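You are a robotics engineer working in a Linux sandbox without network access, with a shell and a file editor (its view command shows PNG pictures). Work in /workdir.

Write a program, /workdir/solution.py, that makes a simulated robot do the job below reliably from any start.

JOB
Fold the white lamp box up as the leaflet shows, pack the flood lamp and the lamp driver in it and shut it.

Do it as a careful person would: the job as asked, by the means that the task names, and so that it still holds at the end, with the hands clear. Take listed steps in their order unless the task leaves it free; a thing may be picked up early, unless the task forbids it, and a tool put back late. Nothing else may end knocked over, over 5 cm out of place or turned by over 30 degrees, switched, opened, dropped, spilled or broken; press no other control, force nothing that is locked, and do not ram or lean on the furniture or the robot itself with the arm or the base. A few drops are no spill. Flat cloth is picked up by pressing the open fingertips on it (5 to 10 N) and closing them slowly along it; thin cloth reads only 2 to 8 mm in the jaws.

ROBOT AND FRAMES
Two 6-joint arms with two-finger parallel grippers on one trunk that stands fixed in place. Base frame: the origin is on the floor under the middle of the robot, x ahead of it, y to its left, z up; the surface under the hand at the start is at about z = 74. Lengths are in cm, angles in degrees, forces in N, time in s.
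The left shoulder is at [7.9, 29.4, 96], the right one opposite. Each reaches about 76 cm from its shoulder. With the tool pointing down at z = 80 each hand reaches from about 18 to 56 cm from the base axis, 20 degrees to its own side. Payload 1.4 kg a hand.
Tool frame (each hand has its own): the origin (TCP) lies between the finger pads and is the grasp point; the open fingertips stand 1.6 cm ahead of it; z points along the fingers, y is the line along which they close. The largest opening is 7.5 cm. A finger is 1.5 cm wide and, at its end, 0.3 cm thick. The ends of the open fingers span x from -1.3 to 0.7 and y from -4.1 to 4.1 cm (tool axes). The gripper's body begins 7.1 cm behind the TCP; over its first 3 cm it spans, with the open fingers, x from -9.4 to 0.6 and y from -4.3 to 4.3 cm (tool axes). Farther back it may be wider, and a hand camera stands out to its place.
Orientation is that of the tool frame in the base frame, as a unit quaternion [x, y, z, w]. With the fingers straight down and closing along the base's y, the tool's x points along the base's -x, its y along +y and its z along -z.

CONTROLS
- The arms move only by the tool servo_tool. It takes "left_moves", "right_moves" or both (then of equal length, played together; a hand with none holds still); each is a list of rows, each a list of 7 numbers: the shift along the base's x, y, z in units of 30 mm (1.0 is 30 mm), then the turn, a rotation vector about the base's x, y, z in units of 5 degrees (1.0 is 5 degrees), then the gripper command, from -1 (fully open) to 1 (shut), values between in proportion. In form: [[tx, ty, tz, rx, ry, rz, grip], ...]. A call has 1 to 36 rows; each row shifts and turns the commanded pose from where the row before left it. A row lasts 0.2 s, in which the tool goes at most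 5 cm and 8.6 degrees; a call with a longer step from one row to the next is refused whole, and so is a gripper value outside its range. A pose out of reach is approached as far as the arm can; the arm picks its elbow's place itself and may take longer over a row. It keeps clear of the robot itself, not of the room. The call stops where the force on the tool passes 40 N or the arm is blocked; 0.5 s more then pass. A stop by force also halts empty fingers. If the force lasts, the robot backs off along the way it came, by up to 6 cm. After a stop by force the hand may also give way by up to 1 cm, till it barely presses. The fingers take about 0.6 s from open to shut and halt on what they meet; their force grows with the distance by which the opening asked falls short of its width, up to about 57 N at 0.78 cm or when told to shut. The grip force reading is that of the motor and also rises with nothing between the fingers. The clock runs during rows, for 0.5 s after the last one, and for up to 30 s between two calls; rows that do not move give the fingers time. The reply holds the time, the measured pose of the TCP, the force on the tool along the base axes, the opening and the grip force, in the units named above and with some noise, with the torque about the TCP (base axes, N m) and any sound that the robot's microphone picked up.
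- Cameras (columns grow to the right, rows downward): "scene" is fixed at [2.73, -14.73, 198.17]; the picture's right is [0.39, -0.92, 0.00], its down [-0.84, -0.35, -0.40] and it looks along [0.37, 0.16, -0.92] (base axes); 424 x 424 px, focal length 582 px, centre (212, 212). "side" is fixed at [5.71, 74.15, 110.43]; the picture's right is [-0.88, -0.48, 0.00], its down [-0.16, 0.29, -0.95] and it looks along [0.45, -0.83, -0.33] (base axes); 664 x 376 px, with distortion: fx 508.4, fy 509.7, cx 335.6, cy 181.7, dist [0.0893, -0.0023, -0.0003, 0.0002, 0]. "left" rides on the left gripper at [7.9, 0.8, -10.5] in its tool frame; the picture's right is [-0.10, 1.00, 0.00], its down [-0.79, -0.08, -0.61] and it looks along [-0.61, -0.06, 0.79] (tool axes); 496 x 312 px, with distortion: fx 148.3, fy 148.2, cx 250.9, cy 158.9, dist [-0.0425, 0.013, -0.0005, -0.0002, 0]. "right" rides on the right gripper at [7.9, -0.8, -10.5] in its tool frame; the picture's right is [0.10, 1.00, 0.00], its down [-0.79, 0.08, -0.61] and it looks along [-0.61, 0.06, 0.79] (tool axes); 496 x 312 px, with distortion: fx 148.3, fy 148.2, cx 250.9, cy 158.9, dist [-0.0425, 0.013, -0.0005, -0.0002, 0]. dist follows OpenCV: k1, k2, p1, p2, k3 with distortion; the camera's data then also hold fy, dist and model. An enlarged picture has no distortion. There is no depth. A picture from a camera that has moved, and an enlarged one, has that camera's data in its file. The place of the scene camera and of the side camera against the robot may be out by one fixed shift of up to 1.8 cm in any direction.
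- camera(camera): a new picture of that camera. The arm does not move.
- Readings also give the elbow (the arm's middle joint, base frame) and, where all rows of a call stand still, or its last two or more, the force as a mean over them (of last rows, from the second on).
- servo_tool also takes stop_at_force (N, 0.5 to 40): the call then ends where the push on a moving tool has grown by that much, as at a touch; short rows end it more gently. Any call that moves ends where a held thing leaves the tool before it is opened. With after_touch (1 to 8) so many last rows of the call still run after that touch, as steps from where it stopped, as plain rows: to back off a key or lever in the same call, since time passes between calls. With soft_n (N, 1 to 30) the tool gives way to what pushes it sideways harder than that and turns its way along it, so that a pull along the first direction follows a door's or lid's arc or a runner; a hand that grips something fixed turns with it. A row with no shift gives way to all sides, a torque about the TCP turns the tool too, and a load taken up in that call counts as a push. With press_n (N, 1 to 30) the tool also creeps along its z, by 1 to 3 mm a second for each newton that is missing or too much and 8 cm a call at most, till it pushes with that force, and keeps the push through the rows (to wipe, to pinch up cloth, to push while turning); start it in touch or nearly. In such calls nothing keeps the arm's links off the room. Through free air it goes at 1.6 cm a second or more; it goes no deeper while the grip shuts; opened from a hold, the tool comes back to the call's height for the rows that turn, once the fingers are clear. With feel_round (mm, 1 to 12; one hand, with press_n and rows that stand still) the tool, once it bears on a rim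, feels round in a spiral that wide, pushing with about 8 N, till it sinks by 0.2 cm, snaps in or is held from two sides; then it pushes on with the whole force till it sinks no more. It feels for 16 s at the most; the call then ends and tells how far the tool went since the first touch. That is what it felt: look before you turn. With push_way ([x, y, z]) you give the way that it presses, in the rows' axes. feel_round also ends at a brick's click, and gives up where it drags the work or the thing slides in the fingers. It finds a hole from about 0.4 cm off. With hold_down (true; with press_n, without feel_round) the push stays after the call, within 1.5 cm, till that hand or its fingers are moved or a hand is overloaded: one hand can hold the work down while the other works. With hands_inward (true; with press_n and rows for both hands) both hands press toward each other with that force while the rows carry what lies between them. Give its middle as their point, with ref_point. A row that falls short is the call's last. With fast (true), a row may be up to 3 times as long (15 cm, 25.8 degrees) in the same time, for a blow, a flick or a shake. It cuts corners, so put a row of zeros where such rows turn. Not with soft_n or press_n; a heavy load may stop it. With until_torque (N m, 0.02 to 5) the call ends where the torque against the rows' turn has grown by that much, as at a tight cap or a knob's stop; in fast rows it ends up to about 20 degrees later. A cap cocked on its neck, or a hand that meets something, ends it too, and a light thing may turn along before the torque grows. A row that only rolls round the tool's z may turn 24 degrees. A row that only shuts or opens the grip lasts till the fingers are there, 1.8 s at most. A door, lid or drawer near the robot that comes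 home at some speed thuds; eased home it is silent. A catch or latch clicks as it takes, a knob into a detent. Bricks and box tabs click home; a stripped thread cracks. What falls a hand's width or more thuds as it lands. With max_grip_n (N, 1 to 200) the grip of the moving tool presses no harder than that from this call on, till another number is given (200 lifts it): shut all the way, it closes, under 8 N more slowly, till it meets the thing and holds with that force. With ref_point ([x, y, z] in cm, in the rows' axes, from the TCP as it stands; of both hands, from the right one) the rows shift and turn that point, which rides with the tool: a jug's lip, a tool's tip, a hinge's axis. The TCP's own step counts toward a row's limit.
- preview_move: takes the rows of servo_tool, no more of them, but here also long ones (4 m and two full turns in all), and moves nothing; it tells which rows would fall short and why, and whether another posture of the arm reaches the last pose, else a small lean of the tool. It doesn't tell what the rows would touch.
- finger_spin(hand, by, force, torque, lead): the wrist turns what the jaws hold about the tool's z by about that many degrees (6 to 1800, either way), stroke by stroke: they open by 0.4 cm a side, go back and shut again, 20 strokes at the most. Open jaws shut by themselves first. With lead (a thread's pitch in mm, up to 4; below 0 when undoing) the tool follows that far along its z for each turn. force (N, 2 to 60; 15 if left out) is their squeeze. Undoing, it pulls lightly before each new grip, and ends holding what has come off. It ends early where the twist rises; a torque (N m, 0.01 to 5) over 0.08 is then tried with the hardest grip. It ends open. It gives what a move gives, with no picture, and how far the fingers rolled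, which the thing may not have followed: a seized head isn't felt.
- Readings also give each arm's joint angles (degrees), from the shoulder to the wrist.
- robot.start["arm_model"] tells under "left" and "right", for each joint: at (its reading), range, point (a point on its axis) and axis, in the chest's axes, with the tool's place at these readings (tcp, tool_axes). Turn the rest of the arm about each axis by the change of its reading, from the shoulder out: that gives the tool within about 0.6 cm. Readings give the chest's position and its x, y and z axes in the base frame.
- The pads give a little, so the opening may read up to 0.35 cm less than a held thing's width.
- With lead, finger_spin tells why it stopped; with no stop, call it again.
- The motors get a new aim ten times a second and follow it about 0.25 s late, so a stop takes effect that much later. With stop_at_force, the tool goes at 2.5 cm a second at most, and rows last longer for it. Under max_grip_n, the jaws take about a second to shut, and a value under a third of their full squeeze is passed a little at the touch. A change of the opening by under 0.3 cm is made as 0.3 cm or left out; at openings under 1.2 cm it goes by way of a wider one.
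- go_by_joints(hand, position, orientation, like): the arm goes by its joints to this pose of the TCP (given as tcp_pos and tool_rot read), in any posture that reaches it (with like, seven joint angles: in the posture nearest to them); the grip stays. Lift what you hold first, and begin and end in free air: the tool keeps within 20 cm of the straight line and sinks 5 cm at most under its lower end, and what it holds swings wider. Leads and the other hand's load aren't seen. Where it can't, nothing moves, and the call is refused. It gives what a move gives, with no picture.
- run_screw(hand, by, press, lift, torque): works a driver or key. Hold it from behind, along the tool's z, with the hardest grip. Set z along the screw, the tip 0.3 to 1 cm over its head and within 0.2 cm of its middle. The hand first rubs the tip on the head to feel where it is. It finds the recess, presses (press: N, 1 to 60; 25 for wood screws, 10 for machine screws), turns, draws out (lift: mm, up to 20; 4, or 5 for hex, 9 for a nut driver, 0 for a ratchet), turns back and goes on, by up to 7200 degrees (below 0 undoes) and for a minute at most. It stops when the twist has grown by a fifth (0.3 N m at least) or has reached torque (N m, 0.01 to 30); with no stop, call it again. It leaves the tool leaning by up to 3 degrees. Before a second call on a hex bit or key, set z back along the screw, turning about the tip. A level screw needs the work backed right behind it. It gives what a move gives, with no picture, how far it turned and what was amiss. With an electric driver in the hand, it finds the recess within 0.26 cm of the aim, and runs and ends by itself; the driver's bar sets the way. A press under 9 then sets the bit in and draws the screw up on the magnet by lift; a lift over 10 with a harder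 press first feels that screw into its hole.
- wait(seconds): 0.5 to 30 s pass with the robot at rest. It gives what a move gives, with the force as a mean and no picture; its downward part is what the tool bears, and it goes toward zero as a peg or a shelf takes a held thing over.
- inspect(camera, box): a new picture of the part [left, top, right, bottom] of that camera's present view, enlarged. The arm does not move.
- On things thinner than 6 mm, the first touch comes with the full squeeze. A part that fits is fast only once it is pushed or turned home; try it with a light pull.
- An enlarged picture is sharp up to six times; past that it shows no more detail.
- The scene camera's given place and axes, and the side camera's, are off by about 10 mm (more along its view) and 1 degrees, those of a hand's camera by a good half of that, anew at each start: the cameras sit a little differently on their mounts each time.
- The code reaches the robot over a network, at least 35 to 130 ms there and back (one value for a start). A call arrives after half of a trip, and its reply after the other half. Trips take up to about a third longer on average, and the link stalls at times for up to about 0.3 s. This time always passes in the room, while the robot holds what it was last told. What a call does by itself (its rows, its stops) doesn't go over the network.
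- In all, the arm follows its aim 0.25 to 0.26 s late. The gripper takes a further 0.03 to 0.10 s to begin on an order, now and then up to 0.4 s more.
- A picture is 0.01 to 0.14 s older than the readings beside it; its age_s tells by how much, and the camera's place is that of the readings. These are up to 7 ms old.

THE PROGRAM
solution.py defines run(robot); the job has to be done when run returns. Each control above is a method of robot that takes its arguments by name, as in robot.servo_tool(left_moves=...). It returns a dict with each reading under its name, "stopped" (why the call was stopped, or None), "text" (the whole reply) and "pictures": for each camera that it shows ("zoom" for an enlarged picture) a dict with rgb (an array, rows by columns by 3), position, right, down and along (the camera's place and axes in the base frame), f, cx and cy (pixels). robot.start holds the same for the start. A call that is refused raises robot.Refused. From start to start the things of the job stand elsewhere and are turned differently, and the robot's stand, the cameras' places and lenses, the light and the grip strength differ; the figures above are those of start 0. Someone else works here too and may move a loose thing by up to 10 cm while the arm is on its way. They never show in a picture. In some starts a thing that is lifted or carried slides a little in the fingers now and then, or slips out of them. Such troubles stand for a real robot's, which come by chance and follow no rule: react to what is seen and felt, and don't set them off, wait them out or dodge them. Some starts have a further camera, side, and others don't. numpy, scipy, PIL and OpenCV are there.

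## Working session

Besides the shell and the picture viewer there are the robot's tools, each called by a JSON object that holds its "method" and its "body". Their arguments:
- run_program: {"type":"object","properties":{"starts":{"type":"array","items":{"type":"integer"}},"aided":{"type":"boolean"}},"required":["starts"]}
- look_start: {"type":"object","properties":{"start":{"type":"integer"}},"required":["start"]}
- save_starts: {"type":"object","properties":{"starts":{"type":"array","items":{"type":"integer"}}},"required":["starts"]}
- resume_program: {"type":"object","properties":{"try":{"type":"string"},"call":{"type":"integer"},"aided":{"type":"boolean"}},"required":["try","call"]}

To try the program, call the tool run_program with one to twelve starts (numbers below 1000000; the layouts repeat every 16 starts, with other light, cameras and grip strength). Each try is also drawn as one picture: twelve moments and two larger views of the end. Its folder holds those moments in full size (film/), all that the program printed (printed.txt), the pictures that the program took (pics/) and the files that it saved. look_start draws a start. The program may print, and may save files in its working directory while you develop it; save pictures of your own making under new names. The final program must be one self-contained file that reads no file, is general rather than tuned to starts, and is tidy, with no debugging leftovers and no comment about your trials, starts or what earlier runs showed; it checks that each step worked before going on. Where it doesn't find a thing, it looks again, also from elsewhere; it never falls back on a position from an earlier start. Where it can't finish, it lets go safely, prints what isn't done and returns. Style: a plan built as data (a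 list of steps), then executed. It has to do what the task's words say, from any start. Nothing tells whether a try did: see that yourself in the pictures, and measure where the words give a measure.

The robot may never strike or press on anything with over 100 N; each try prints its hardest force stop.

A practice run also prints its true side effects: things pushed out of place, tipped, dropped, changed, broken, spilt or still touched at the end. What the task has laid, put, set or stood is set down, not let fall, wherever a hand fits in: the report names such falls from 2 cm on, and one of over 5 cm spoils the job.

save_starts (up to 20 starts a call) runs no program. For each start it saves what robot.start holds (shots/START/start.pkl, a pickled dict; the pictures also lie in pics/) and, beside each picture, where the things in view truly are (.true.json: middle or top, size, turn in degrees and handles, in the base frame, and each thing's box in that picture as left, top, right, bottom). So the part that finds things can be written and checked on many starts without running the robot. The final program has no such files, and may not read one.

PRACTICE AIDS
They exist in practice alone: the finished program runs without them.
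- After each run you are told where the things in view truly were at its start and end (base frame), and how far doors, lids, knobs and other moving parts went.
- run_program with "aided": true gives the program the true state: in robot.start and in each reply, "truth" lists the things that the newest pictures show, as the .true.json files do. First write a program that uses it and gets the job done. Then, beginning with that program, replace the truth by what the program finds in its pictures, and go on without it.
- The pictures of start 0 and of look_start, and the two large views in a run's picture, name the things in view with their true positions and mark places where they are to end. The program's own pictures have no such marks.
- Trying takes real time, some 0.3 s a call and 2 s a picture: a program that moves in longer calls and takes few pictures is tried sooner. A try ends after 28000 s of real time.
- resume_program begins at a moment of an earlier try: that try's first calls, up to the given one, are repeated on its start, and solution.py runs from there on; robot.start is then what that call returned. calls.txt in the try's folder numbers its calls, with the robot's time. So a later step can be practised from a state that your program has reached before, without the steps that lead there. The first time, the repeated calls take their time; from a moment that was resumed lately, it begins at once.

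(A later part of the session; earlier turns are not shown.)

{"method": "run_program", "body": {"starts": [236,237,238,239,240,241,242,243,244,245,246,247]}}

```text
start 236: the program ran to its end; ended at 633 s after 342 calls; force stops 0; side effects: none; picture: runs/072_start236/film.png
truly, at the start (base frame, cm): white lamp box middle [27.2, -3.7, 74.1], turned -135.0 degrees; flood lamp middle [20.9, 25.4, 75.2], turned -16.0 degrees; white lamp box inside top [27.5, -4.0, 74.2], turned -135.0 degrees; lamp driver middle [24.5, -43.1, 74.9], turned 148.0 degrees; white lamp box left front ear middle [28.9, 9.5, 74.1], turned to -0.0 degrees (shut 90.0, open 0.0); white lamp box front wall middle [21.4, 2.0, 74.1], turned to 0.0 degrees (shut 90.0, open 0.0); white lamp box left outer wall middle [35.4, 4.6, 74.1], turned to -0.0 degrees (shut 90.0, open 0.0); white lamp box left wall top middle [37.8, 7.0, 74.1], turned to -0.0 degrees (shut 90.0, open 0.0); white lamp box left inner wall middle [40.1, 9.3, 74.1], turned to -0.0 degrees (shut 90.0, open 0.0); white lamp box left back ear middle [40.4, -1.8, 74.1], turned to 0.0 degrees (shut 90.0, open 0.0); white lamp box back wall middle [33.1, -9.5, 74.1], turned to -0.0 degrees (shut 90.0, open 0.0); white lamp box right front ear middle [14.1, -5.6, 74.1], turned to -0.0 degrees (shut 90.0, open 0.0); white lamp box right outer wall middle [19.0, -12.0, 74.1], turned to -0.0 degrees (shut 90.0, open 0.0); white lamp box right lid wing middle [31.8, -22.3, 74.1], turned to 0.0 degrees (shut 90.0, open 0.0); white lamp box right back ear middle [25.5, -16.9, 74.1], turned to 0.0 degrees (shut 90.0, open 0.0); white lamp box right wall top middle [16.7, -14.4, 74.1], turned to -0.0 degrees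 (shut 90.0, open 0.0)
truly, at the end (base frame, cm): white lamp box middle [39.7, -0.3, 74.1], turned -88.0 degrees; flood lamp middle [39.4, 2.1, 75.4], turned -3.0 degrees; white lamp box inside top [40.1, -0.3, 74.2], turned -88.0 degrees; lamp driver middle [39.8, -3.7, 75.1], turned -178.0 degrees; white lamp box right wall top middle [40.0, -8.7, 80.3], turned to 91.7 degrees (shut 90.0, open 0.0); white lamp box left wall top middle [39.4, 8.0, 80.3], turned to 88.1 degrees (shut 90.0, open 0.0); white lamp box right outer wall middle [40.0, -8.9, 77.2], turned to 89.6 degrees (shut 90.0, open 0.0); white lamp box right lid wing middle [40.0, -8.1, 77.8], turned to 90.4 degrees (shut 90.0, open 0.0); white lamp box right inner wall middle [39.9, -8.4, 77.3], turned to 87.6 degrees (shut 90.0, open 0.0); white lamp box left front ear middle [36.5, 7.9, 77.1], turned to 89.5 degrees (shut 90.0, open 0.0); white lamp box left outer wall middle [39.4, 8.3, 77.2], turned to 89.6 degrees (shut 90.0, open 0.0); white lamp box left lid wing middle [39.5, 7.4, 77.8], turned to 89.4 degrees (shut 90.0, open 0.0); white lamp box left inner wall middle [39.4, 7.7, 77.3], turned to 91.3 degrees (shut 90.0, open 0.0); white lamp box right back ear middle [42.8, -8.6, 77.0], turned to 89.5 degrees (shut 90.0, open 0.0); white lamp box left back ear middle [42.2, 8.1, 77.0], turned to 89.5 degrees (shut 90.0, open 0.0); white lamp box lid middle [39.7, -0.3, 80.1], turned to 91.3 degrees (shut 90.0, open 0.0)
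truly, parts that move: white lamp box left front ear turns from 90 (shut) to 0 (open) degrees: -0 at the start, -20.2 to 165.6 on the way, 89.5 at the end; white lamp box front wall turns from 90 (shut) to 0 (open) degrees: 0 at the start, 0 to 149.9 on the way, 89.3 at the end; white lamp box left outer wall turns from 90 (shut) to 0 (open) degrees: -0 at the start, -0 to 90.4 on the way, 89.6 at the end; white lamp box left wall top turns from 90 (shut) to 0 (open) degrees: -0 at the start, -0 to 100.4 on the way, 88.1 at the end; white lamp box left inner wall turns from 90 (shut) to 0 (open) degrees: -0 at the start, -0 to 106.2 on the way, 91.3 at the end; white lamp box left back ear turns from 90 (shut) to 0 (open) degrees: 0 at the start, -27.5 to 164.6 on the way, 89.5 at the end; white lamp box back wall turns from 90 (shut) to 0 (open) degrees: -0 at the start, -0 to 152.8 on the way, 91.1 at the end; white lamp box right front ear turns from 90 (shut) to 0 (open) degrees: -0 at the start, -20.2 to 168.3 on the way, 89.4 at the end
The box is folded up, packed and shut.

start 237: the program ran to its end; ended at 640 s after 317 calls; force stops 1, the hardest at 40 N; side effects: none; picture: runs/072_start237/film.png
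truly, at the start (base frame, cm): white lamp box middle [43.1, -17.1, 74.1], turned -166.0 degrees; flood lamp middle [36.1, 21.7, 75.2], turned 57.0 degrees; white lamp box inside top [43.2, -17.5, 74.2], turned -166.0 degrees; lamp driver middle [56.2, -45.1, 74.9], turned -107.0 degrees; white lamp box right outer wall middle [31.8, -19.9, 74.1], turned to -0.0 degrees (shut 90.0, open 0.0); white lamp box right wall top middle [28.6, -20.7, 74.1], turned to -0.0 degrees (shut 90.0, open 0.0); white lamp box right back ear middle [34.8, -27.4, 74.1], turned to 0.0 degrees (shut 90.0, open 0.0); white lamp box right inner wall middle [25.4, -21.5, 74.1], turned to -0.0 degrees (shut 90.0, open 0.0); white lamp box right front ear middle [30.9, -11.8, 74.1], turned to -0.0 degrees (shut 90.0, open 0.0); white lamp box right lid wing middle [37.3, -35.4, 74.1], turned to 0.0 degrees (shut 90.0, open 0.0); white lamp box back wall middle [45.1, -25.1, 74.1], turned to -0.0 degrees (shut 90.0, open 0.0); white lamp box front wall middle [41.2, -9.2, 74.1], turned to 0.0 degrees (shut 90.0, open 0.0); white lamp box lid middle [47.1, -32.9, 74.1], turned to -0.0 degrees (shut 90.0, open 0.0); white lamp box left front ear middle [51.5, -6.8, 74.1], turned to -0.0 degrees (shut 90.0, open 0.0); white lamp box tuck flap middle [48.9, -40.4, 74.1], turned to -0.0 degrees (shut 90.0, open 0.0); white lamp box left back ear middle [55.3, -22.3, 74.1], turned to 0.0 degrees (shut 90.0, open 0.0)
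truly, at the end (base frame, cm): white lamp box middle [39.9, -1.1, 74.1], turned -90.0 degrees; flood lamp middle [38.9, 1.0, 75.4], turned 89.0 degrees; white lamp box inside top [40.3, -1.1, 74.2], turned -90.0 degrees; lamp driver middle [39.4, -4.7, 75.1], turned -174.0 degrees; white lamp box right wall top middle [39.9, -9.5, 80.3], turned to 92.2 degrees (shut 90.0, open 0.0); white lamp box right front ear middle [37.0, -9.5, 77.1], turned to 89.5 degrees (shut 90.0, open 0.0); white lamp box left wall top middle [40.0, 7.2, 80.3], turned to 92.3 degrees (shut 90.0, open 0.0); white lamp box right outer wall middle [39.9, -9.7, 77.2], turned to 89.6 degrees (shut 90.0, open 0.0); white lamp box right lid wing middle [39.9, -8.9, 77.8], turned to 89.3 degrees (shut 90.0, open 0.0); white lamp box right inner wall middle [39.9, -9.2, 77.3], turned to 87.1 degrees (shut 90.0, open 0.0); white lamp box left front ear middle [37.1, 7.2, 77.1], turned to 89.5 degrees (shut 90.0, open 0.0); white lamp box left outer wall middle [40.0, 7.5, 77.2], turned to 89.6 degrees (shut 90.0, open 0.0); white lamp box right back ear middle [42.7, -9.5, 77.0], turned to 89.5 degrees (shut 90.0, open 0.0); white lamp box left lid wing middle [40.0, 6.6, 77.8], turned to 90.9 degrees (shut 90.0, open 0.0); white lamp box left inner wall middle [40.0, 6.9, 77.3], turned to 87.1 degrees (shut 90.0, open 0.0); white lamp box left back ear middle [42.8, 7.2, 77.0], turned to 89.5 degrees (shut 90.0, open 0.0)
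truly, parts that move: white lamp box right outer wall turns from 90 (shut) to 0 (open) degrees: -0 at the start, -0.1 to 90.5 on the way, 89.6 at the end; white lamp box right wall top turns from 90 (shut) to 0 (open) degrees: -0 at the start, -0 to 94.5 on the way, 92.2 at the end; white lamp box right back ear turns from 90 (shut) to 0 (open) degrees: 0 at the start, -31.1 to 154.1 on the way, 89.5 at the end; white lamp box right inner wall turns from 90 (shut) to 0 (open) degrees: -0 at the start, -0 to 108.3 on the way, 87.1 at the end; white lamp box right front ear turns from 90 (shut) to 0 (open) degrees: -0 at the start, -27.8 to 168.2 on the way, 89.5 at the end; white lamp box right lid wing turns from 90 (shut) to 0 (open) degrees: 0 at the start, -0.3 to 162.8 on the way, 89.3 at the end; white lamp box back wall turns from 90 (shut) to 0 (open) degrees: -0 at the start, -0 to 153.8 on the way, 91.2 at the end; white lamp box front wall turns from 90 (shut) to 0 (open) degrees: 0 at the start, 0 to 153.3 on the way, 89.2 at the end
The box is folded up, packed and shut.

start 238: the program ran to its end; ended at 645 s after 337 calls; force stops 0; side effects: none; picture: runs/072_start238/film.png
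truly, at the start (base frame, cm): white lamp box middle [36.7, -0.6, 74.1], turned -124.0 degrees; flood lamp middle [47.8, 21.9, 75.2], turned 70.0 degrees; white lamp box inside top [37.0, -0.8, 74.2], turned -124.0 degrees; lamp driver middle [35.5, -28.2, 74.9], turned 165.0 degrees; white lamp box right front ear middle [24.1, -4.9, 74.1], turned to -0.0 degrees (shut 90.0, open 0.0); white lamp box right wall top middle [28.3, -13.1, 74.1], turned to -0.0 degrees (shut 90.0, open 0.0); white lamp box right outer wall middle [30.2, -10.3, 74.1], turned to -0.0 degrees (shut 90.0, open 0.0); white lamp box right inner wall middle [26.5, -15.8, 74.1], turned to -0.0 degrees (shut 90.0, open 0.0); white lamp box right back ear middle [37.5, -13.9, 74.1], turned to 0.0 degrees (shut 90.0, open 0.0); white lamp box front wall middle [29.9, 3.9, 74.1], turned to 0.0 degrees (shut 90.0, open 0.0); red lead middle [32.9, 66.9, 74.3]; white lamp box back wall middle [43.5, -5.2, 74.1], turned to -0.0 degrees (shut 90.0, open 0.0); red plug middle [42.2, 64.6, 74.6], turned -90.0 degrees; white lamp box right lid wing middle [44.7, -18.1, 74.1], turned to 0.0 degrees (shut 90.0, open 0.0); red plug middle [42.2, 69.3, 74.6], turned -90.0 degrees; white lamp box left front ear middle [35.9, 12.6, 74.1], turned to -0.0 degrees (shut 90.0, open 0.0)
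truly, at the end (base frame, cm): white lamp box middle [38.3, -1.1, 74.1], turned -93.0 degrees; flood lamp middle [38.5, 1.4, 75.4], turned 85.0 degrees; white lamp box inside top [38.7, -1.1, 74.2], turned -93.0 degrees; lamp driver middle [37.7, -4.6, 75.1], turned 177.0 degrees; white lamp box right wall top middle [37.8, -9.4, 80.3], turned to 89.8 degrees (shut 90.0, open 0.0); white lamp box left wall top middle [38.7, 7.3, 80.3], turned to 90.7 degrees (shut 90.0, open 0.0); white lamp box right front ear middle [34.9, -9.3, 77.1], turned to 89.4 degrees (shut 90.0, open 0.0); white lamp box left front ear middle [35.8, 7.4, 77.1], turned to 89.5 degrees (shut 90.0, open 0.0); white lamp box right outer wall middle [37.8, -9.7, 77.2], turned to 89.6 degrees (shut 90.0, open 0.0); white lamp box right lid wing middle [37.9, -8.9, 77.8], turned to 89.1 degrees (shut 90.0, open 0.0); white lamp box left outer wall middle [38.7, 7.5, 77.2], turned to 89.6 degrees (shut 90.0, open 0.0); white lamp box right inner wall middle [37.8, -9.2, 77.3], turned to 89.6 degrees (shut 90.0, open 0.0); white lamp box left lid wing middle [38.7, 6.7, 77.8], turned to 90.3 degrees (shut 90.0, open 0.0); white lamp box left inner wall middle [38.7, 7.0, 77.3], turned to 88.6 degrees (shut 90.0, open 0.0); white lamp box right back ear middle [40.6, -9.6, 77.0], turned to 89.5 degrees (shut 90.0, open 0.0); white lamp box left back ear middle [41.5, 7.1, 77.0], turned to 89.5 degrees (shut 90.0, open 0.0)
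truly, parts that move: white lamp box right front ear turns from 90 (shut) to 0 (open) degrees: -0 at the start, -11.4 to 164.9 on the way, 89.4 at the end; white lamp box right wall top turns from 90 (shut) to 0 (open) degrees: -0 at the start, -0 to 91.3 on the way, 89.8 at the end; white lamp box right outer wall turns from 90 (shut) to 0 (open) degrees: -0 at the start, -0.1 to 90.5 on the way, 89.6 at the end; white lamp box right inner wall turns from 90 (shut) to 0 (open) degrees: -0 at the start, -0 to 105.6 on the way, 89.6 at the end; white lamp box right back ear turns from 90 (shut) to 0 (open) degrees: 0 at the start, -41.5 to 146.4 on the way, 89.5 at the end; white lamp box front wall turns from 90 (shut) to 0 (open) degrees: 0 at the start, 0 to 146.5 on the way, 89.2 at the end; white lamp box back wall turns from 90 (shut) to 0 (open) degrees: -0 at the start, -0 to 156.4 on the way, 91.2 at the end; white lamp box right lid wing turns from 90 (shut) to 0 (open) degrees: 0 at the start, 0 to 160.8 on the way, 89.1 at the end
The box is folded up, packed and shut.

start 239: the program ran to its end; ended at 405 s after 179 calls; force stops 0; side effects: none; picture: runs/072_start239/film.png
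truly, at the start (base frame, cm): white lamp box middle [36.9, -1.8, 74.1], turned -116.0 degrees; flood lamp middle [42.6, 28.4, 75.2], turned -130.0 degrees; white lamp box inside top [37.3, -1.9, 74.2], turned -116.0 degrees; lamp driver middle [55.9, -32.1, 74.9], turned -120.0 degrees; white lamp box front wall middle [29.6, 1.9, 74.1], turned to 0.0 degrees (shut 90.0, open 0.0); white lamp box left front ear middle [34.5, 11.3, 74.1], turned to -0.0 degrees (shut 90.0, open 0.0); white lamp box right front ear middle [25.0, -7.7, 74.1], turned to -0.0 degrees (shut 90.0, open 0.0); white lamp box left outer wall middle [42.2, 8.7, 74.1], turned to -0.0 degrees (shut 90.0, open 0.0); white lamp box left wall top middle [43.6, 11.7, 74.1], turned to -0.0 degrees (shut 90.0, open 0.0); white lamp box right outer wall middle [31.7, -12.2, 74.1], turned to -0.0 degrees (shut 90.0, open 0.0); white lamp box left inner wall middle [45.1, 14.6, 74.1], turned to -0.0 degrees (shut 90.0, open 0.0); white lamp box back wall middle [44.3, -5.4, 74.1], turned to -0.0 degrees (shut 90.0, open 0.0); white lamp box right wall top middle [30.2, -15.2, 74.1], turned to -0.0 degrees (shut 90.0, open 0.0); white lamp box left back ear middle [48.8, 4.1, 74.1], turned to 0.0 degrees (shut 90.0, open 0.0); white lamp box right inner wall middle [28.8, -18.1, 74.1], turned to -0.0 degrees (shut 90.0, open 0.0); white lamp box right back ear middle [39.4, -14.8, 74.1], turned to 0.0 degrees (shut 90.0, open 0.0)
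truly, at the end (base frame, cm): white lamp box middle [37.9, -0.8, 74.1], turned -95.0 degrees; flood lamp middle [40.3, 32.9, 75.2], turned -89.0 degrees; white lamp box inside top [38.3, -0.8, 74.2], turned -95.0 degrees; lamp driver middle [55.9, -32.1, 74.9], turned -120.0 degrees; white lamp box right inner wall middle [37.0, -12.6, 82.1], turned to 59.1 degrees (shut 90.0, open 0.0); white lamp box right wall top middle [36.9, -13.5, 79.1], turned to 1.5 degrees (shut 90.0, open 0.0); white lamp box right lid wing middle [43.6, -11.4, 85.3], turned to -0.3 degrees (shut 90.0, open 0.0); white lamp box left inner wall middle [39.4, 17.4, 74.2], turned to -0.1 degrees (shut 90.0, open 0.0); white lamp box right outer wall middle [37.1, -11.4, 76.5], turned to 50.2 degrees (shut 90.0, open 0.0); white lamp box left lid wing middle [45.2, 8.7, 85.3], turned to 0.3 degrees (shut 90.0, open 0.0); white lamp box left wall top middle [39.1, 14.2, 74.2], turned to 0.1 degrees (shut 90.0, open 0.0); white lamp box right front ear middle [34.4, -8.7, 77.0], turned to 94.0 degrees (shut 90.0, open 0.0); white lamp box left front ear middle [35.7, 7.8, 77.0], turned to 87.7 degrees (shut 90.0, open 0.0); white lamp box right back ear middle [40.5, -9.7, 77.3], turned to 83.2 degrees (shut 90.0, open 0.0); white lamp box left outer wall middle [38.9, 10.8, 74.1], turned to 0.6 degrees (shut 90.0, open 0.0); white lamp box left back ear middle [41.8, 6.9, 77.3], turned to 97.3 degrees (shut 90.0, open 0.0)
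truly, parts that move: white lamp box front wall turns from 90 (shut) to 0 (open) degrees: 0 at the start, 0 to 151.5 on the way, 90 at the end; white lamp box left front ear turns from 90 (shut) to 0 (open) degrees: -0 at the start, -25 to 157.2 on the way, 87.7 at the end; white lamp box right front ear turns from 90 (shut) to 0 (open) degrees: -0 at the start, -25 to 167.5 on the way, 94 at the end; white lamp box left outer wall turns from 90 (shut) to 0 (open) degrees: -0 at the start, -0 to 0.7 on the way, 0.6 at the end; white lamp box left wall top turns from 90 (shut) to 0 (open) degrees: -0 at the start, -0 to 0.3 on the way, 0.1 at the end; white lamp box right outer wall turns from 90 (shut) to 0 (open) degrees: -0 at the start, -0.1 to 90.5 on the way, 50.2 at the end; white lamp box left inner wall turns from 90 (shut) to 0 (open) degrees: -0 at the start, -0.1 to -0 on the way, -0.1 at the end; white lamp box back wall turns from 90 (shut) to 0 (open) degrees: -0 at the start, -0 to 152.7 on the way, 82.9 at the end
Stopped: could not crease the top of the right side wall. Not done: crease the top of the right side wall; roll the right side wall over the ears; lock the right side wall; set the front wall upright; set the back wall upright; lift the end of the left side wall; raise the left side wall; crease the top of the left side wall; roll the left side wall over the ears; lock the left side wall; pack the flood lamp; pack the lamp driver; fold the left wing in; fold the tuck flap; fold the right wing in; shut the lid

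start 240: the program ran to its end; ended at 620 s after 323 calls; force stops 2, the hardest at 40 N; side effects: none; picture: runs/072_start240/film.png
truly, at the start (base frame, cm): white lamp box middle [44.1, 5.0, 74.1], turned -27.0 degrees; flood lamp middle [42.2, 34.8, 75.2], turned 115.0 degrees; white lamp box inside top [44.3, 5.4, 74.2], turned -27.0 degrees; lamp driver middle [49.5, -24.1, 74.9], turned 42.0 degrees; white lamp box left lid wing middle [42.5, 24.2, 74.1], turned to 0.0 degrees (shut 90.0, open 0.0); white lamp box left back ear middle [38.3, 17.0, 74.1], turned to 0.0 degrees (shut 90.0, open 0.0); white lamp box left wall top middle [30.7, 11.8, 74.1], turned to -0.0 degrees (shut 90.0, open 0.0); white lamp box left inner wall middle [27.8, 13.2, 74.1], turned to -0.0 degrees (shut 90.0, open 0.0); white lamp box left front ear middle [31.1, 2.6, 74.1], turned to -0.0 degrees (shut 90.0, open 0.0); white lamp box left outer wall middle [33.7, 10.3, 74.1], turned to -0.0 degrees (shut 90.0, open 0.0); white lamp box lid middle [51.4, 19.6, 74.1], turned to -0.0 degrees (shut 90.0, open 0.0); white lamp box back wall middle [47.8, 12.4, 74.1], turned to -0.0 degrees (shut 90.0, open 0.0); white lamp box tuck flap middle [54.9, 26.5, 74.1], turned to -0.0 degrees (shut 90.0, open 0.0); white lamp box front wall middle [40.5, -2.3, 74.1], turned to 0.0 degrees (shut 90.0, open 0.0); white lamp box right lid wing middle [60.4, 15.1, 74.1], turned to 0.0 degrees (shut 90.0, open 0.0); white lamp box right front ear middle [50.0, -6.9, 74.1], turned to -0.0 degrees (shut 90.0, open 0.0)
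truly, at the end (base frame, cm): white lamp box middle [38.4, 1.0, 74.1], turned -90.0 degrees; flood lamp middle [37.0, 2.8, 75.4], turned 179.0 degrees; white lamp box inside top [38.8, 1.0, 74.2], turned -90.0 degrees; lamp driver middle [37.6, -2.6, 75.1], turned 2.0 degrees; white lamp box left wall top middle [38.4, 9.3, 80.3], turned to 94.8 degrees (shut 90.0, open 0.0); white lamp box left front ear middle [35.5, 9.3, 77.1], turned to 89.5 degrees (shut 90.0, open 0.0); white lamp box left outer wall middle [38.4, 9.6, 77.2], turned to 89.6 degrees (shut 90.0, open 0.0); white lamp box right wall top middle [38.5, -7.4, 80.3], turned to 93.0 degrees (shut 90.0, open 0.0); white lamp box left lid wing middle [38.4, 8.7, 77.8], turned to 89.5 degrees (shut 90.0, open 0.0); white lamp box left inner wall middle [38.4, 9.0, 77.2], turned to 84.5 degrees (shut 90.0, open 0.0); white lamp box left back ear middle [41.2, 9.3, 77.0], turned to 89.5 degrees (shut 90.0, open 0.0); white lamp box right front ear middle [35.6, -7.4, 77.1], turned to 89.5 degrees (shut 90.0, open 0.0); white lamp box right outer wall middle [38.5, -7.7, 77.2], turned to 89.6 degrees (shut 90.0, open 0.0); white lamp box right lid wing middle [38.5, -6.8, 77.8], turned to 89.4 degrees (shut 90.0, open 0.0); white lamp box right inner wall middle [38.5, -7.1, 77.3], turned to 86.3 degrees (shut 90.0, open 0.0); white lamp box right back ear middle [41.3, -7.4, 77.0], turned to 89.5 degrees (shut 90.0, open 0.0)
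truly, parts that move: white lamp box left lid wing turns from 90 (shut) to 0 (open) degrees: 0 at the start, 0 to 163.5 on the way, 89.5 at the end; white lamp box left back ear turns from 90 (shut) to 0 (open) degrees: 0 at the start, -33.7 to 170.4 on the way, 89.5 at the end; white lamp box left wall top turns from 90 (shut) to 0 (open) degrees: -0 at the start, -0.6 to 99.4 on the way, 94.8 at the end; white lamp box left inner wall turns from 90 (shut) to 0 (open) degrees: -0 at the start, -0 to 106.2 on the way, 84.5 at the end; white lamp box left front ear turns from 90 (shut) to 0 (open) degrees: -0 at the start, -27.5 to 172 on the way, 89.5 at the end; white lamp box left outer wall turns from 90 (shut) to 0 (open) degrees: -0 at the start, -0 to 90.5 on the way, 89.6 at the end; white lamp box lid turns from 90 (shut) to 0 (open) degrees: -0 at the start, -3.9 to 91.2 on the way, 91.2 at the end; white lamp box back wall turns from 90 (shut) to 0 (open) degrees: -0 at the start, -0 to 154.4 on the way, 91.2 at the end
The box is folded up, packed and shut.

start 241: the program ran to its end; ended at 660 s after 321 calls; force stops 0; side effects: none; picture: runs/072_start241/film.png
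truly, at the start (base frame, cm): white lamp box middle [42.6, -12.1, 74.1], turned -43.0 degrees; flood lamp middle [54.2, 28.6, 75.2], turned 172.0 degrees; white lamp box inside top [42.9, -11.8, 74.2], turned -43.0 degrees; lamp driver middle [54.9, -35.1, 74.9], turned -62.0 degrees; white lamp box front wall middle [37.0, -18.1, 74.1], turned to 0.0 degrees (shut 90.0, open 0.0); white lamp box left front ear middle [29.4, -10.7, 74.1], turned to -0.0 degrees (shut 90.0, open 0.0); white lamp box right front ear middle [44.8, -25.2, 74.1], turned to -0.0 degrees (shut 90.0, open 0.0); white lamp box left outer wall middle [34.1, -4.1, 74.1], turned to -0.0 degrees (shut 90.0, open 0.0); white lamp box right outer wall middle [51.1, -20.2, 74.1], turned to -0.0 degrees (shut 90.0, open 0.0); white lamp box left wall top middle [31.7, -1.8, 74.1], turned to -0.0 degrees (shut 90.0, open 0.0); white lamp box right wall top middle [53.6, -22.5, 74.1], turned to -0.0 degrees (shut 90.0, open 0.0); white lamp box back wall middle [48.3, -6.2, 74.1], turned to -0.0 degrees (shut 90.0, open 0.0); white lamp box left inner wall middle [29.4, 0.4, 74.1], turned to -0.0 degrees (shut 90.0, open 0.0); white lamp box left back ear middle [40.5, 1.0, 74.1], turned to 0.0 degrees (shut 90.0, open 0.0); white lamp box right inner wall middle [55.9, -24.7, 74.1], turned to -0.0 degrees (shut 90.0, open 0.0); white lamp box right back ear middle [55.8, -13.6, 74.1], turned to 0.0 degrees (shut 90.0, open 0.0)
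truly, at the end (base frame, cm): white lamp box middle [39.4, 0.9, 74.1], turned -87.0 degrees; flood lamp middle [38.7, 3.3, 75.4], turned -180.0 degrees; white lamp box inside top [39.8, 0.9, 74.2], turned -87.0 degrees; lamp driver middle [39.1, -2.7, 75.1], turned 4.0 degrees; white lamp box left wall top middle [39.0, 9.3, 80.3], turned to 88.4 degrees (shut 90.0, open 0.0); white lamp box right wall top middle [39.7, -7.4, 80.3], turned to 94.1 degrees (shut 90.0, open 0.0); white lamp box left front ear middle [36.1, 9.1, 77.1], turned to 89.5 degrees (shut 90.0, open 0.0); white lamp box left outer wall middle [39.0, 9.5, 77.2], turned to 89.6 degrees (shut 90.0, open 0.0); white lamp box right front ear middle [36.8, -7.6, 77.1], turned to 89.5 degrees (shut 90.0, open 0.0); white lamp box left lid wing middle [39.0, 8.7, 77.8], turned to 89.6 degrees (shut 90.0, open 0.0); white lamp box left inner wall middle [39.0, 9.0, 77.3], turned to 90.9 degrees (shut 90.0, open 0.0); white lamp box right outer wall middle [39.8, -7.7, 77.2], turned to 89.6 degrees (shut 90.0, open 0.0); white lamp box right lid wing middle [39.7, -6.8, 77.8], turned to 89.6 degrees (shut 90.0, open 0.0); white lamp box right inner wall middle [39.7, -7.2, 77.2], turned to 85.2 degrees (shut 90.0, open 0.0); white lamp box left back ear middle [41.8, 9.4, 77.0], turned to 89.5 degrees (shut 90.0, open 0.0); white lamp box right back ear middle [42.6, -7.3, 77.0], turned to 89.5 degrees (shut 90.0, open 0.0)
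truly, parts that move: white lamp box front wall turns from 90 (shut) to 0 (open) degrees: 0 at the start, 0 to 153.8 on the way, 89.3 at the end; white lamp box left front ear turns from 90 (shut) to 0 (open) degrees: -0 at the start, -29.8 to 172 on the way, 89.5 at the end; white lamp box right front ear turns from 90 (shut) to 0 (open) degrees: -0 at the start, -29.8 to 171.2 on the way, 89.5 at the end; white lamp box left outer wall turns from 90 (shut) to 0 (open) degrees: -0 at the start, -0 to 90.4 on the way, 89.6 at the end; white lamp box right outer wall turns from 90 (shut) to 0 (open) degrees: -0 at the start, -0 to 91 on the way, 89.6 at the end; white lamp box left wall top turns from 90 (shut) to 0 (open) degrees: -0 at the start, -0.2 to 100.3 on the way, 88.4 at the end; white lamp box right wall top turns from 90 (shut) to 0 (open) degrees: -0 at the start, -0.2 to 96.5 on the way, 94.1 at the end; white lamp box back wall turns from 90 (shut) to 0 (open) degrees: -0 at the start, -0 to 153.7 on the way, 91.1 at the end
The box is folded up, packed and shut.

start 242: the program ran to its end; ended at 626 s after 300 calls; force stops 0; side effects: none; picture: runs/072_start242/film.png
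truly, at the start (base frame, cm): white lamp box middle [36.3, -2.1, 74.1], turned -51.0 degrees; flood lamp middle [41.7, 35.9, 75.2], turned 142.0 degrees; white lamp box inside top [36.6, -1.8, 74.2], turned -51.0 degrees; lamp driver middle [49.4, -25.0, 74.9], turned -167.0 degrees; white lamp box left inner wall middle [24.7, 12.0, 74.1], turned to -0.0 degrees (shut 90.0, open 0.0); white lamp box left wall top middle [26.8, 9.5, 74.1], turned to -0.0 degrees (shut 90.0, open 0.0); white lamp box left back ear middle [35.8, 11.2, 74.1], turned to 0.0 degrees (shut 90.0, open 0.0); white lamp box left outer wall middle [28.9, 7.0, 74.1], turned to -0.0 degrees (shut 90.0, open 0.0); white lamp box left lid wing middle [42.5, 16.1, 74.1], turned to 0.0 degrees (shut 90.0, open 0.0); white lamp box left front ear middle [23.4, 1.0, 74.1], turned to -0.0 degrees (shut 90.0, open 0.0); white lamp box back wall middle [42.6, 3.1, 74.1], turned to -0.0 degrees (shut 90.0, open 0.0); white lamp box lid middle [48.9, 8.3, 74.1], turned to -0.0 degrees (shut 90.0, open 0.0); white lamp box front wall middle [30.0, -7.3, 74.1], turned to 0.0 degrees (shut 90.0, open 0.0); white lamp box tuck flap middle [54.9, 13.2, 74.1], turned to -0.0 degrees (shut 90.0, open 0.0); white lamp box right front ear middle [36.8, -15.3, 74.1], turned to -0.0 degrees (shut 90.0, open 0.0); white lamp box right back ear middle [49.2, -5.1, 74.1], turned to 0.0 degrees (shut 90.0, open 0.0)
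truly, at the end (base frame, cm): white lamp box middle [38.6, 0.6, 74.1], turned -91.0 degrees; flood lamp middle [38.6, 3.2, 75.4], turned 179.0 degrees; white lamp box inside top [39.0, 0.6, 74.2], turned -91.0 degrees; lamp driver middle [38.4, -3.1, 75.1], turned -180.0 degrees; white lamp box left wall top middle [38.7, 9.0, 80.3], turned to 91.6 degrees (shut 90.0, open 0.0); white lamp box left front ear middle [35.8, 9.0, 77.1], turned to 89.5 degrees (shut 90.0, open 0.0); white lamp box right wall top middle [38.4, -7.7, 80.3], turned to 92.7 degrees (shut 90.0, open 0.0); white lamp box left outer wall middle [38.7, 9.2, 77.2], turned to 89.6 degrees (shut 90.0, open 0.0); white lamp box left lid wing middle [38.7, 8.4, 77.8], turned to 89.1 degrees (shut 90.0, open 0.0); white lamp box left inner wall middle [38.7, 8.7, 77.3], turned to 87.8 degrees (shut 90.0, open 0.0); white lamp box right front ear middle [35.5, -7.7, 77.1], turned to 89.5 degrees (shut 90.0, open 0.0); white lamp box right outer wall middle [38.4, -8.0, 77.2], turned to 89.6 degrees (shut 90.0, open 0.0); white lamp box right lid wing middle [38.5, -7.1, 77.8], turned to 89.9 degrees (shut 90.0, open 0.0); white lamp box left back ear middle [41.5, 9.0, 77.0], turned to 89.5 degrees (shut 90.0, open 0.0); white lamp box right inner wall middle [38.4, -7.4, 77.3], turned to 86.6 degrees (shut 90.0, open 0.0); white lamp box right back ear middle [41.2, -7.8, 77.0], turned to 89.5 degrees (shut 90.0, open 0.0)
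truly, parts that move: white lamp box left inner wall turns from 90 (shut) to 0 (open) degrees: -0 at the start, -0.1 to 106.3 on the way, 87.8 at the end; white lamp box left wall top turns from 90 (shut) to 0 (open) degrees: -0 at the start, -0.5 to 102.5 on the way, 91.6 at the end; white lamp box left back ear turns from 90 (shut) to 0 (open) degrees: 0 at the start, -31.5 to 163 on the way, 89.5 at the end; white lamp box left outer wall turns from 90 (shut) to 0 (open) degrees: -0 at the start, -0 to 90.4 on the way, 89.6 at the end; white lamp box left lid wing turns from 90 (shut) to 0 (open) degrees: 0 at the start, 0 to 162.5 on the way, 89.1 at the end; white lamp box left front ear turns from 90 (shut) to 0 (open) degrees: -0 at the start, -27.5 to 172 on the way, 89.5 at the end; white lamp box back wall turns from 90 (shut) to 0 (open) degrees: -0 at the start, -0 to 153.9 on the way, 91.2 at the end; white lamp box lid turns from 90 (shut) to 0 (open) degrees: -0 at the start, -3.7 to 91.2 on the way, 91.2 at the end
The box is folded up, packed and shut.

start 243: the program ran to its end; ended at 602 s after 300 calls; force stops 0; side effects: none; picture: runs/072_start243/film.png
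truly, at the start (base frame, cm): white lamp box middle [31.5, 3.3, 74.1], turned -66.0 degrees; flood lamp middle [40.8, 31.5, 75.2], turned 168.0 degrees; white lamp box inside top [31.8, 3.5, 74.2], turned -66.0 degrees; lamp driver middle [44.3, -39.6, 74.9], turned -80.0 degrees; white lamp box right inner wall middle [39.0, -13.3, 74.1], turned to -0.0 degrees (shut 90.0, open 0.0); white lamp box right wall top middle [37.6, -10.4, 74.1], turned to -0.0 degrees (shut 90.0, open 0.0); white lamp box right outer wall middle [36.3, -7.3, 74.1], turned to -0.0 degrees (shut 90.0, open 0.0); white lamp box right front ear middle [28.5, -9.6, 74.1], turned to -0.0 degrees (shut 90.0, open 0.0); red plug middle [37.2, 64.6, 74.6], turned -90.0 degrees; red lead middle [27.9, 66.9, 74.3]; red plug middle [37.2, 69.3, 74.6], turned -90.0 degrees; white lamp box right back ear middle [43.1, -3.0, 74.1], turned to 0.0 degrees (shut 90.0, open 0.0); white lamp box front wall middle [24.0, 0.0, 74.1], turned to 0.0 degrees (shut 90.0, open 0.0); white lamp box right lid wing middle [50.5, 0.9, 74.1], turned to 0.0 degrees (shut 90.0, open 0.0); white lamp box back wall middle [39.0, 6.7, 74.1], turned to -0.0 degrees (shut 90.0, open 0.0); white lamp box lid middle [46.3, 10.0, 74.1], turned to -0.0 degrees (shut 90.0, open 0.0)
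truly, at the end (base frame, cm): white lamp box middle [38.1, 0.8, 74.1], turned -88.0 degrees; flood lamp middle [37.5, 3.0, 75.4], turned -179.0 degrees; white lamp box inside top [38.5, 0.8, 74.2], turned -88.0 degrees; lamp driver middle [37.8, -3.4, 75.1], turned 1.0 degrees; white lamp box left wall top middle [37.8, 9.2, 80.3], turned to 87.6 degrees (shut 90.0, open 0.0); white lamp box right wall top middle [38.3, -7.5, 80.3], turned to 90.2 degrees (shut 90.0, open 0.0); white lamp box left front ear middle [34.9, 9.1, 77.1], turned to 89.5 degrees (shut 90.0, open 0.0); white lamp box left outer wall middle [37.8, 9.4, 77.2], turned to 89.6 degrees (shut 90.0, open 0.0); white lamp box right front ear middle [35.4, -7.6, 77.1], turned to 89.5 degrees (shut 90.0, open 0.0); white lamp box left lid wing middle [37.8, 8.6, 77.8], turned to 89.1 degrees (shut 90.0, open 0.0); white lamp box left inner wall middle [37.8, 8.9, 77.3], turned to 91.7 degrees (shut 90.0, open 0.0); white lamp box right outer wall middle [38.3, -7.8, 77.2], turned to 89.6 degrees (shut 90.0, open 0.0); white lamp box right lid wing middle [38.3, -7.0, 77.8], turned to 89.1 degrees (shut 90.0, open 0.0); white lamp box right inner wall middle [38.3, -7.3, 77.3], turned to 89.1 degrees (shut 90.0, open 0.0); white lamp box left back ear middle [40.6, 9.3, 77.0], turned to 89.5 degrees (shut 90.0, open 0.0); white lamp box right back ear middle [41.1, -7.4, 77.0], turned to 89.5 degrees (shut 90.0, open 0.0)
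truly, parts that move: white lamp box right inner wall turns from 90 (shut) to 0 (open) degrees: -0 at the start, -0 to 106.6 on the way, 89.1 at the end; white lamp box right wall top turns from 90 (shut) to 0 (open) degrees: -0 at the start, -0 to 94.3 on the way, 90.2 at the end; white lamp box right outer wall turns from 90 (shut) to 0 (open) degrees: -0 at the start, -0 to 90.4 on the way, 89.6 at the end; white lamp box right front ear turns from 90 (shut) to 0 (open) degrees: -0 at the start, -16.8 to 160.5 on the way, 89.5 at the end; white lamp box right back ear turns from 90 (shut) to 0 (open) degrees: 0 at the start, -34.5 to 148.9 on the way, 89.5 at the end; white lamp box front wall turns from 90 (shut) to 0 (open) degrees: 0 at the start, 0 to 148.5 on the way, 89.2 at the end; white lamp box right lid wing turns from 90 (shut) to 0 (open) degrees: 0 at the start, -0.5 to 161.3 on the way, 89.1 at the end; white lamp box back wall turns from 90 (shut) to 0 (open) degrees: -0 at the start, -0 to 154.6 on the way, 91.2 at the end
The box is folded up, packed and shut.

start 244: the program ran to its end; ended at 634 s after 311 calls; force stops 1, the hardest at 40 N; side effects: none; picture: runs/072_start244/film.png
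truly, at the start (base frame, cm): white lamp box middle [48.8, -4.7, 74.1], turned 88.0 degrees; flood lamp middle [42.3, 21.8, 75.2], turned -126.0 degrees; white lamp box inside top [48.4, -4.7, 74.2], turned 88.0 degrees; lamp driver middle [29.7, -39.1, 74.9], turned -69.0 degrees; white lamp box left lid wing middle [32.0, -14.1, 74.1], turned to 0.0 degrees (shut 90.0, open 0.0); white lamp box left back ear middle [40.3, -15.0, 74.1], turned to 0.0 degrees (shut 90.0, open 0.0); white lamp box right lid wing middle [32.9, 6.0, 74.1], turned to 0.0 degrees (shut 90.0, open 0.0); white lamp box tuck flap middle [24.8, -3.7, 74.1], turned to -0.0 degrees (shut 90.0, open 0.0); white lamp box left inner wall middle [48.0, -23.0, 74.1], turned to -0.0 degrees (shut 90.0, open 0.0); white lamp box lid middle [32.5, -4.1, 74.1], turned to -0.0 degrees (shut 90.0, open 0.0); white lamp box left wall top middle [48.2, -19.8, 74.1], turned to -0.0 degrees (shut 90.0, open 0.0); white lamp box left outer wall middle [48.3, -16.4, 74.1], turned to -0.0 degrees (shut 90.0, open 0.0); white lamp box right back ear middle [41.2, 6.2, 74.1], turned to 0.0 degrees (shut 90.0, open 0.0); white lamp box back wall middle [40.6, -4.4, 74.1], turned to -0.0 degrees (shut 90.0, open 0.0); white lamp box right outer wall middle [49.3, 6.9, 74.1], turned to -0.0 degrees (shut 90.0, open 0.0); white lamp box right wall top middle [49.5, 10.3, 74.1], turned to -0.0 degrees (shut 90.0, open 0.0)
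truly, at the end (base frame, cm): white lamp box middle [39.7, 0.7, 74.1], turned -93.0 degrees; flood lamp middle [39.7, 3.1, 75.4], turned -93.0 degrees; white lamp box inside top [40.1, 0.7, 74.2], turned -93.0 degrees; lamp driver middle [39.7, -2.7, 75.1], turned -4.0 degrees; white lamp box left wall top middle [40.1, 9.1, 80.3], turned to 94.7 degrees (shut 90.0, open 0.0); white lamp box right wall top middle [39.3, -7.7, 80.3], turned to 94.3 degrees (shut 90.0, open 0.0); white lamp box left front ear middle [37.2, 9.2, 77.1], turned to 89.5 degrees (shut 90.0, open 0.0); white lamp box left outer wall middle [40.1, 9.3, 77.2], turned to 89.6 degrees (shut 90.0, open 0.0); white lamp box left lid wing middle [40.1, 8.4, 77.8], turned to 91.1 degrees (shut 90.0, open 0.0); white lamp box left inner wall middle [40.1, 8.8, 77.2], turned to 84.6 degrees (shut 90.0, open 0.0); white lamp box right front ear middle [36.3, -7.5, 77.1], turned to 89.5 degrees (shut 90.0, open 0.0); white lamp box right outer wall middle [39.2, -7.9, 77.2], turned to 89.6 degrees (shut 90.0, open 0.0); white lamp box right lid wing middle [39.3, -7.1, 77.8], turned to 89.1 degrees (shut 90.0, open 0.0); white lamp box right inner wall middle [39.3, -7.4, 77.2], turned to 85.1 degrees (shut 90.0, open 0.0); white lamp box left back ear middle [42.9, 8.9, 77.0], turned to 89.5 degrees (shut 90.0, open 0.0); white lamp box right back ear middle [42.1, -7.8, 77.0], turned to 89.5 degrees (shut 90.0, open 0.0)
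truly, parts that move: white lamp box left lid wing turns from 90 (shut) to 0 (open) degrees: 0 at the start, 0 to 164.8 on the way, 91.1 at the end; white lamp box left back ear turns from 90 (shut) to 0 (open) degrees: 0 at the start, -30 to 170.6 on the way, 89.5 at the end; white lamp box right lid wing turns from 90 (shut) to 0 (open) degrees: 0 at the start, 0 to 161.1 on the way, 89.1 at the end; white lamp box tuck flap turns from 90 (shut) to 0 (open) degrees: -0 at the start, -2 to 122.5 on the way, 88.4 at the end; white lamp box left inner wall turns from 90 (shut) to 0 (open) degrees: -0 at the start, -0 to 106.8 on the way, 84.6 at the end; white lamp box lid turns from 90 (shut) to 0 (open) degrees: -0 at the start, -3.6 to 91.2 on the way, 91.2 at the end; white lamp box left wall top turns from 90 (shut) to 0 (open) degrees: -0 at the start, -0.4 to 100 on the way, 94.7 at the end; white lamp box left outer wall turns from 90 (shut) to 0 (open) degrees: -0 at the start, -0 to 90.5 on the way, 89.6 at the end
The box is folded up, packed and shut.

start 245: the program ran to its end; ended at 604 s after 301 calls; force stops 2, the hardest at 40 N; side effects: none; picture: runs/072_start245/film.png
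truly, at the start (base frame, cm): white lamp box middle [37.8, -17.8, 74.1], turned -47.0 degrees; flood lamp middle [41.4, 29.4, 75.2], turned 81.0 degrees; white lamp box inside top [38.1, -17.5, 74.2], turned -47.0 degrees; lamp driver middle [54.8, -50.3, 74.9], turned -106.0 degrees; white lamp box right front ear middle [39.1, -31.0, 74.1], turned to -0.0 degrees (shut 90.0, open 0.0); white lamp box front wall middle [31.8, -23.4, 74.1], turned to 0.0 degrees (shut 90.0, open 0.0); white lamp box right outer wall middle [45.8, -26.4, 74.1], turned to -0.0 degrees (shut 90.0, open 0.0); white lamp box right wall top middle [48.0, -28.8, 74.1], turned to -0.0 degrees (shut 90.0, open 0.0); white lamp box right inner wall middle [50.3, -31.2, 74.1], turned to -0.0 degrees (shut 90.0, open 0.0); red lead middle [32.9, 56.9, 74.3]; white lamp box left front ear middle [24.7, -15.5, 74.1], turned to -0.0 degrees (shut 90.0, open 0.0); red plug middle [42.2, 54.6, 74.6], turned -90.0 degrees; white lamp box right back ear middle [50.9, -20.1, 74.1], turned to 0.0 degrees (shut 90.0, open 0.0); white lamp box back wall middle [43.8, -12.2, 74.1], turned to -0.0 degrees (shut 90.0, open 0.0); white lamp box left outer wall middle [29.9, -9.2, 74.1], turned to -0.0 degrees (shut 90.0, open 0.0); red plug middle [42.2, 59.3, 74.6], turned -90.0 degrees
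truly, at the end (base frame, cm): white lamp box middle [39.0, 0.0, 74.1], turned -91.0 degrees; flood lamp middle [38.4, 2.2, 75.4], turned 88.0 degrees; white lamp box inside top [39.4, 0.0, 74.2], turned -91.0 degrees; lamp driver middle [37.9, -3.5, 75.1], turned 179.0 degrees; white lamp box left wall top middle [39.2, 8.4, 80.3], turned to 94.7 degrees (shut 90.0, open 0.0); white lamp box left front ear middle [36.3, 8.5, 77.1], turned to 89.5 degrees (shut 90.0, open 0.0); white lamp box left outer wall middle [39.2, 8.6, 77.2], turned to 89.6 degrees (shut 90.0, open 0.0); white lamp box right wall top middle [38.8, -8.4, 80.3], turned to 90.9 degrees (shut 90.0, open 0.0); white lamp box left lid wing middle [39.2, 7.8, 77.8], turned to 90.3 degrees (shut 90.0, open 0.0); white lamp box left inner wall middle [39.2, 8.1, 77.2], turned to 84.6 degrees (shut 90.0, open 0.0); white lamp box right front ear middle [35.9, -8.3, 77.1], turned to 89.5 degrees (shut 90.0, open 0.0); white lamp box left back ear middle [42.0, 8.3, 77.0], turned to 89.5 degrees (shut 90.0, open 0.0); white lamp box right outer wall middle [38.8, -8.6, 77.2], turned to 89.6 degrees (shut 90.0, open 0.0); white lamp box right lid wing middle [38.8, -7.7, 77.8], turned to 89.5 degrees (shut 90.0, open 0.0); white lamp box right inner wall middle [38.8, -8.1, 77.3], turned to 88.4 degrees (shut 90.0, open 0.0); white lamp box right back ear middle [41.6, -8.4, 77.0], turned to 89.5 degrees (shut 90.0, open 0.0)
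truly, parts that move: white lamp box right front ear turns from 90 (shut) to 0 (open) degrees: -0 at the start, -33.3 to 169.2 on the way, 89.5 at the end; white lamp box front wall turns from 90 (shut) to 0 (open) degrees: 0 at the start, 0 to 154.6 on the way, 89.4 at the end; white lamp box right outer wall turns from 90 (shut) to 0 (open) degrees: -0 at the start, -0.1 to 90.7 on the way, 89.6 at the end; white lamp box right wall top turns from 90 (shut) to 0 (open) degrees: -0 at the start, -0 to 92.7 on the way, 90.9 at the end; white lamp box right inner wall turns from 90 (shut) to 0 (open) degrees: -0 at the start, -0 to 106.3 on the way, 88.4 at the end; white lamp box left front ear turns from 90 (shut) to 0 (open) degrees: -0 at the start, -33.4 to 169.4 on the way, 89.5 at the end; white lamp box right back ear turns from 90 (shut) to 0 (open) degrees: 0 at the start, -25.2 to 147.2 on the way, 89.5 at the end; white lamp box back wall turns from 90 (shut) to 0 (open) degrees: -0 at the start, -0 to 151.3 on the way, 90.9 at the end
The box is folded up, packed and shut.

start 246: the program ran to its end; ended at 647 s after 322 calls; force stops 2, the hardest at 40 N; side effects: none; picture: runs/072_start246/film.png
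truly, at the start (base frame, cm): white lamp box middle [36.3, -8.8, 74.1], turned -78.0 degrees; flood lamp middle [45.5, 28.2, 75.2], turned -37.0 degrees; white lamp box inside top [36.7, -8.8, 74.2], turned -78.0 degrees; lamp driver middle [42.7, -39.7, 74.9], turned -148.0 degrees; white lamp box left inner wall middle [32.6, 9.1, 74.1], turned to -0.0 degrees (shut 90.0, open 0.0); white lamp box right front ear middle [30.6, -20.8, 74.1], turned to -0.0 degrees (shut 90.0, open 0.0); white lamp box right outer wall middle [38.7, -20.3, 74.1], turned to -0.0 degrees (shut 90.0, open 0.0); white lamp box left wall top middle [33.3, 5.9, 74.1], turned to -0.0 degrees (shut 90.0, open 0.0); white lamp box right wall top middle [39.3, -23.6, 74.1], turned to -0.0 degrees (shut 90.0, open 0.0); white lamp box left outer wall middle [33.9, 2.6, 74.1], turned to -0.0 degrees (shut 90.0, open 0.0); white lamp box right inner wall middle [40.0, -26.8, 74.1], turned to -0.0 degrees (shut 90.0, open 0.0); white lamp box front wall middle [28.3, -10.5, 74.1], turned to 0.0 degrees (shut 90.0, open 0.0); white lamp box right back ear middle [46.3, -17.6, 74.1], turned to 0.0 degrees (shut 90.0, open 0.0); white lamp box left front ear middle [26.3, -0.1, 74.1], turned to -0.0 degrees (shut 90.0, open 0.0); white lamp box left back ear middle [42.0, 3.1, 74.1], turned to 0.0 degrees (shut 90.0, open 0.0); white lamp box back wall middle [44.3, -7.2, 74.1], turned to -0.0 degrees (shut 90.0, open 0.0)
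truly, at the end (base frame, cm): white lamp box middle [40.1, -0.4, 74.1], turned -87.0 degrees; flood lamp middle [39.5, 2.1, 75.4], turned 0.0 degrees; white lamp box inside top [40.5, -0.4, 74.2], turned -87.0 degrees; lamp driver middle [39.8, -3.7, 75.1], turned -176.0 degrees; white lamp box right wall top middle [40.5, -8.8, 80.3], turned to 90.0 degrees (shut 90.0, open 0.0); white lamp box left wall top middle [39.6, 7.9, 80.3], turned to 92.4 degrees (shut 90.0, open 0.0); white lamp box right front ear middle [37.6, -8.9, 77.1], turned to 89.5 degrees (shut 90.0, open 0.0); white lamp box left front ear middle [36.7, 7.8, 77.1], turned to 89.5 degrees (shut 90.0, open 0.0); white lamp box right outer wall middle [40.5, -9.0, 77.2], turned to 89.6 degrees (shut 90.0, open 0.0); white lamp box right lid wing middle [40.5, -8.2, 77.8], turned to 89.4 degrees (shut 90.0, open 0.0); white lamp box left outer wall middle [39.6, 8.2, 77.2], turned to 89.6 degrees (shut 90.0, open 0.0); white lamp box right inner wall middle [40.5, -8.5, 77.3], turned to 89.3 degrees (shut 90.0, open 0.0); white lamp box left lid wing middle [39.7, 7.4, 77.8], turned to 89.1 degrees (shut 90.0, open 0.0); white lamp box left inner wall middle [39.6, 7.7, 77.3], turned to 87.0 degrees (shut 90.0, open 0.0); white lamp box left back ear middle [42.4, 8.1, 77.0], turned to 89.5 degrees (shut 90.0, open 0.0); white lamp box right back ear middle [43.3, -8.6, 77.0], turned to 89.5 degrees (shut 90.0, open 0.0)
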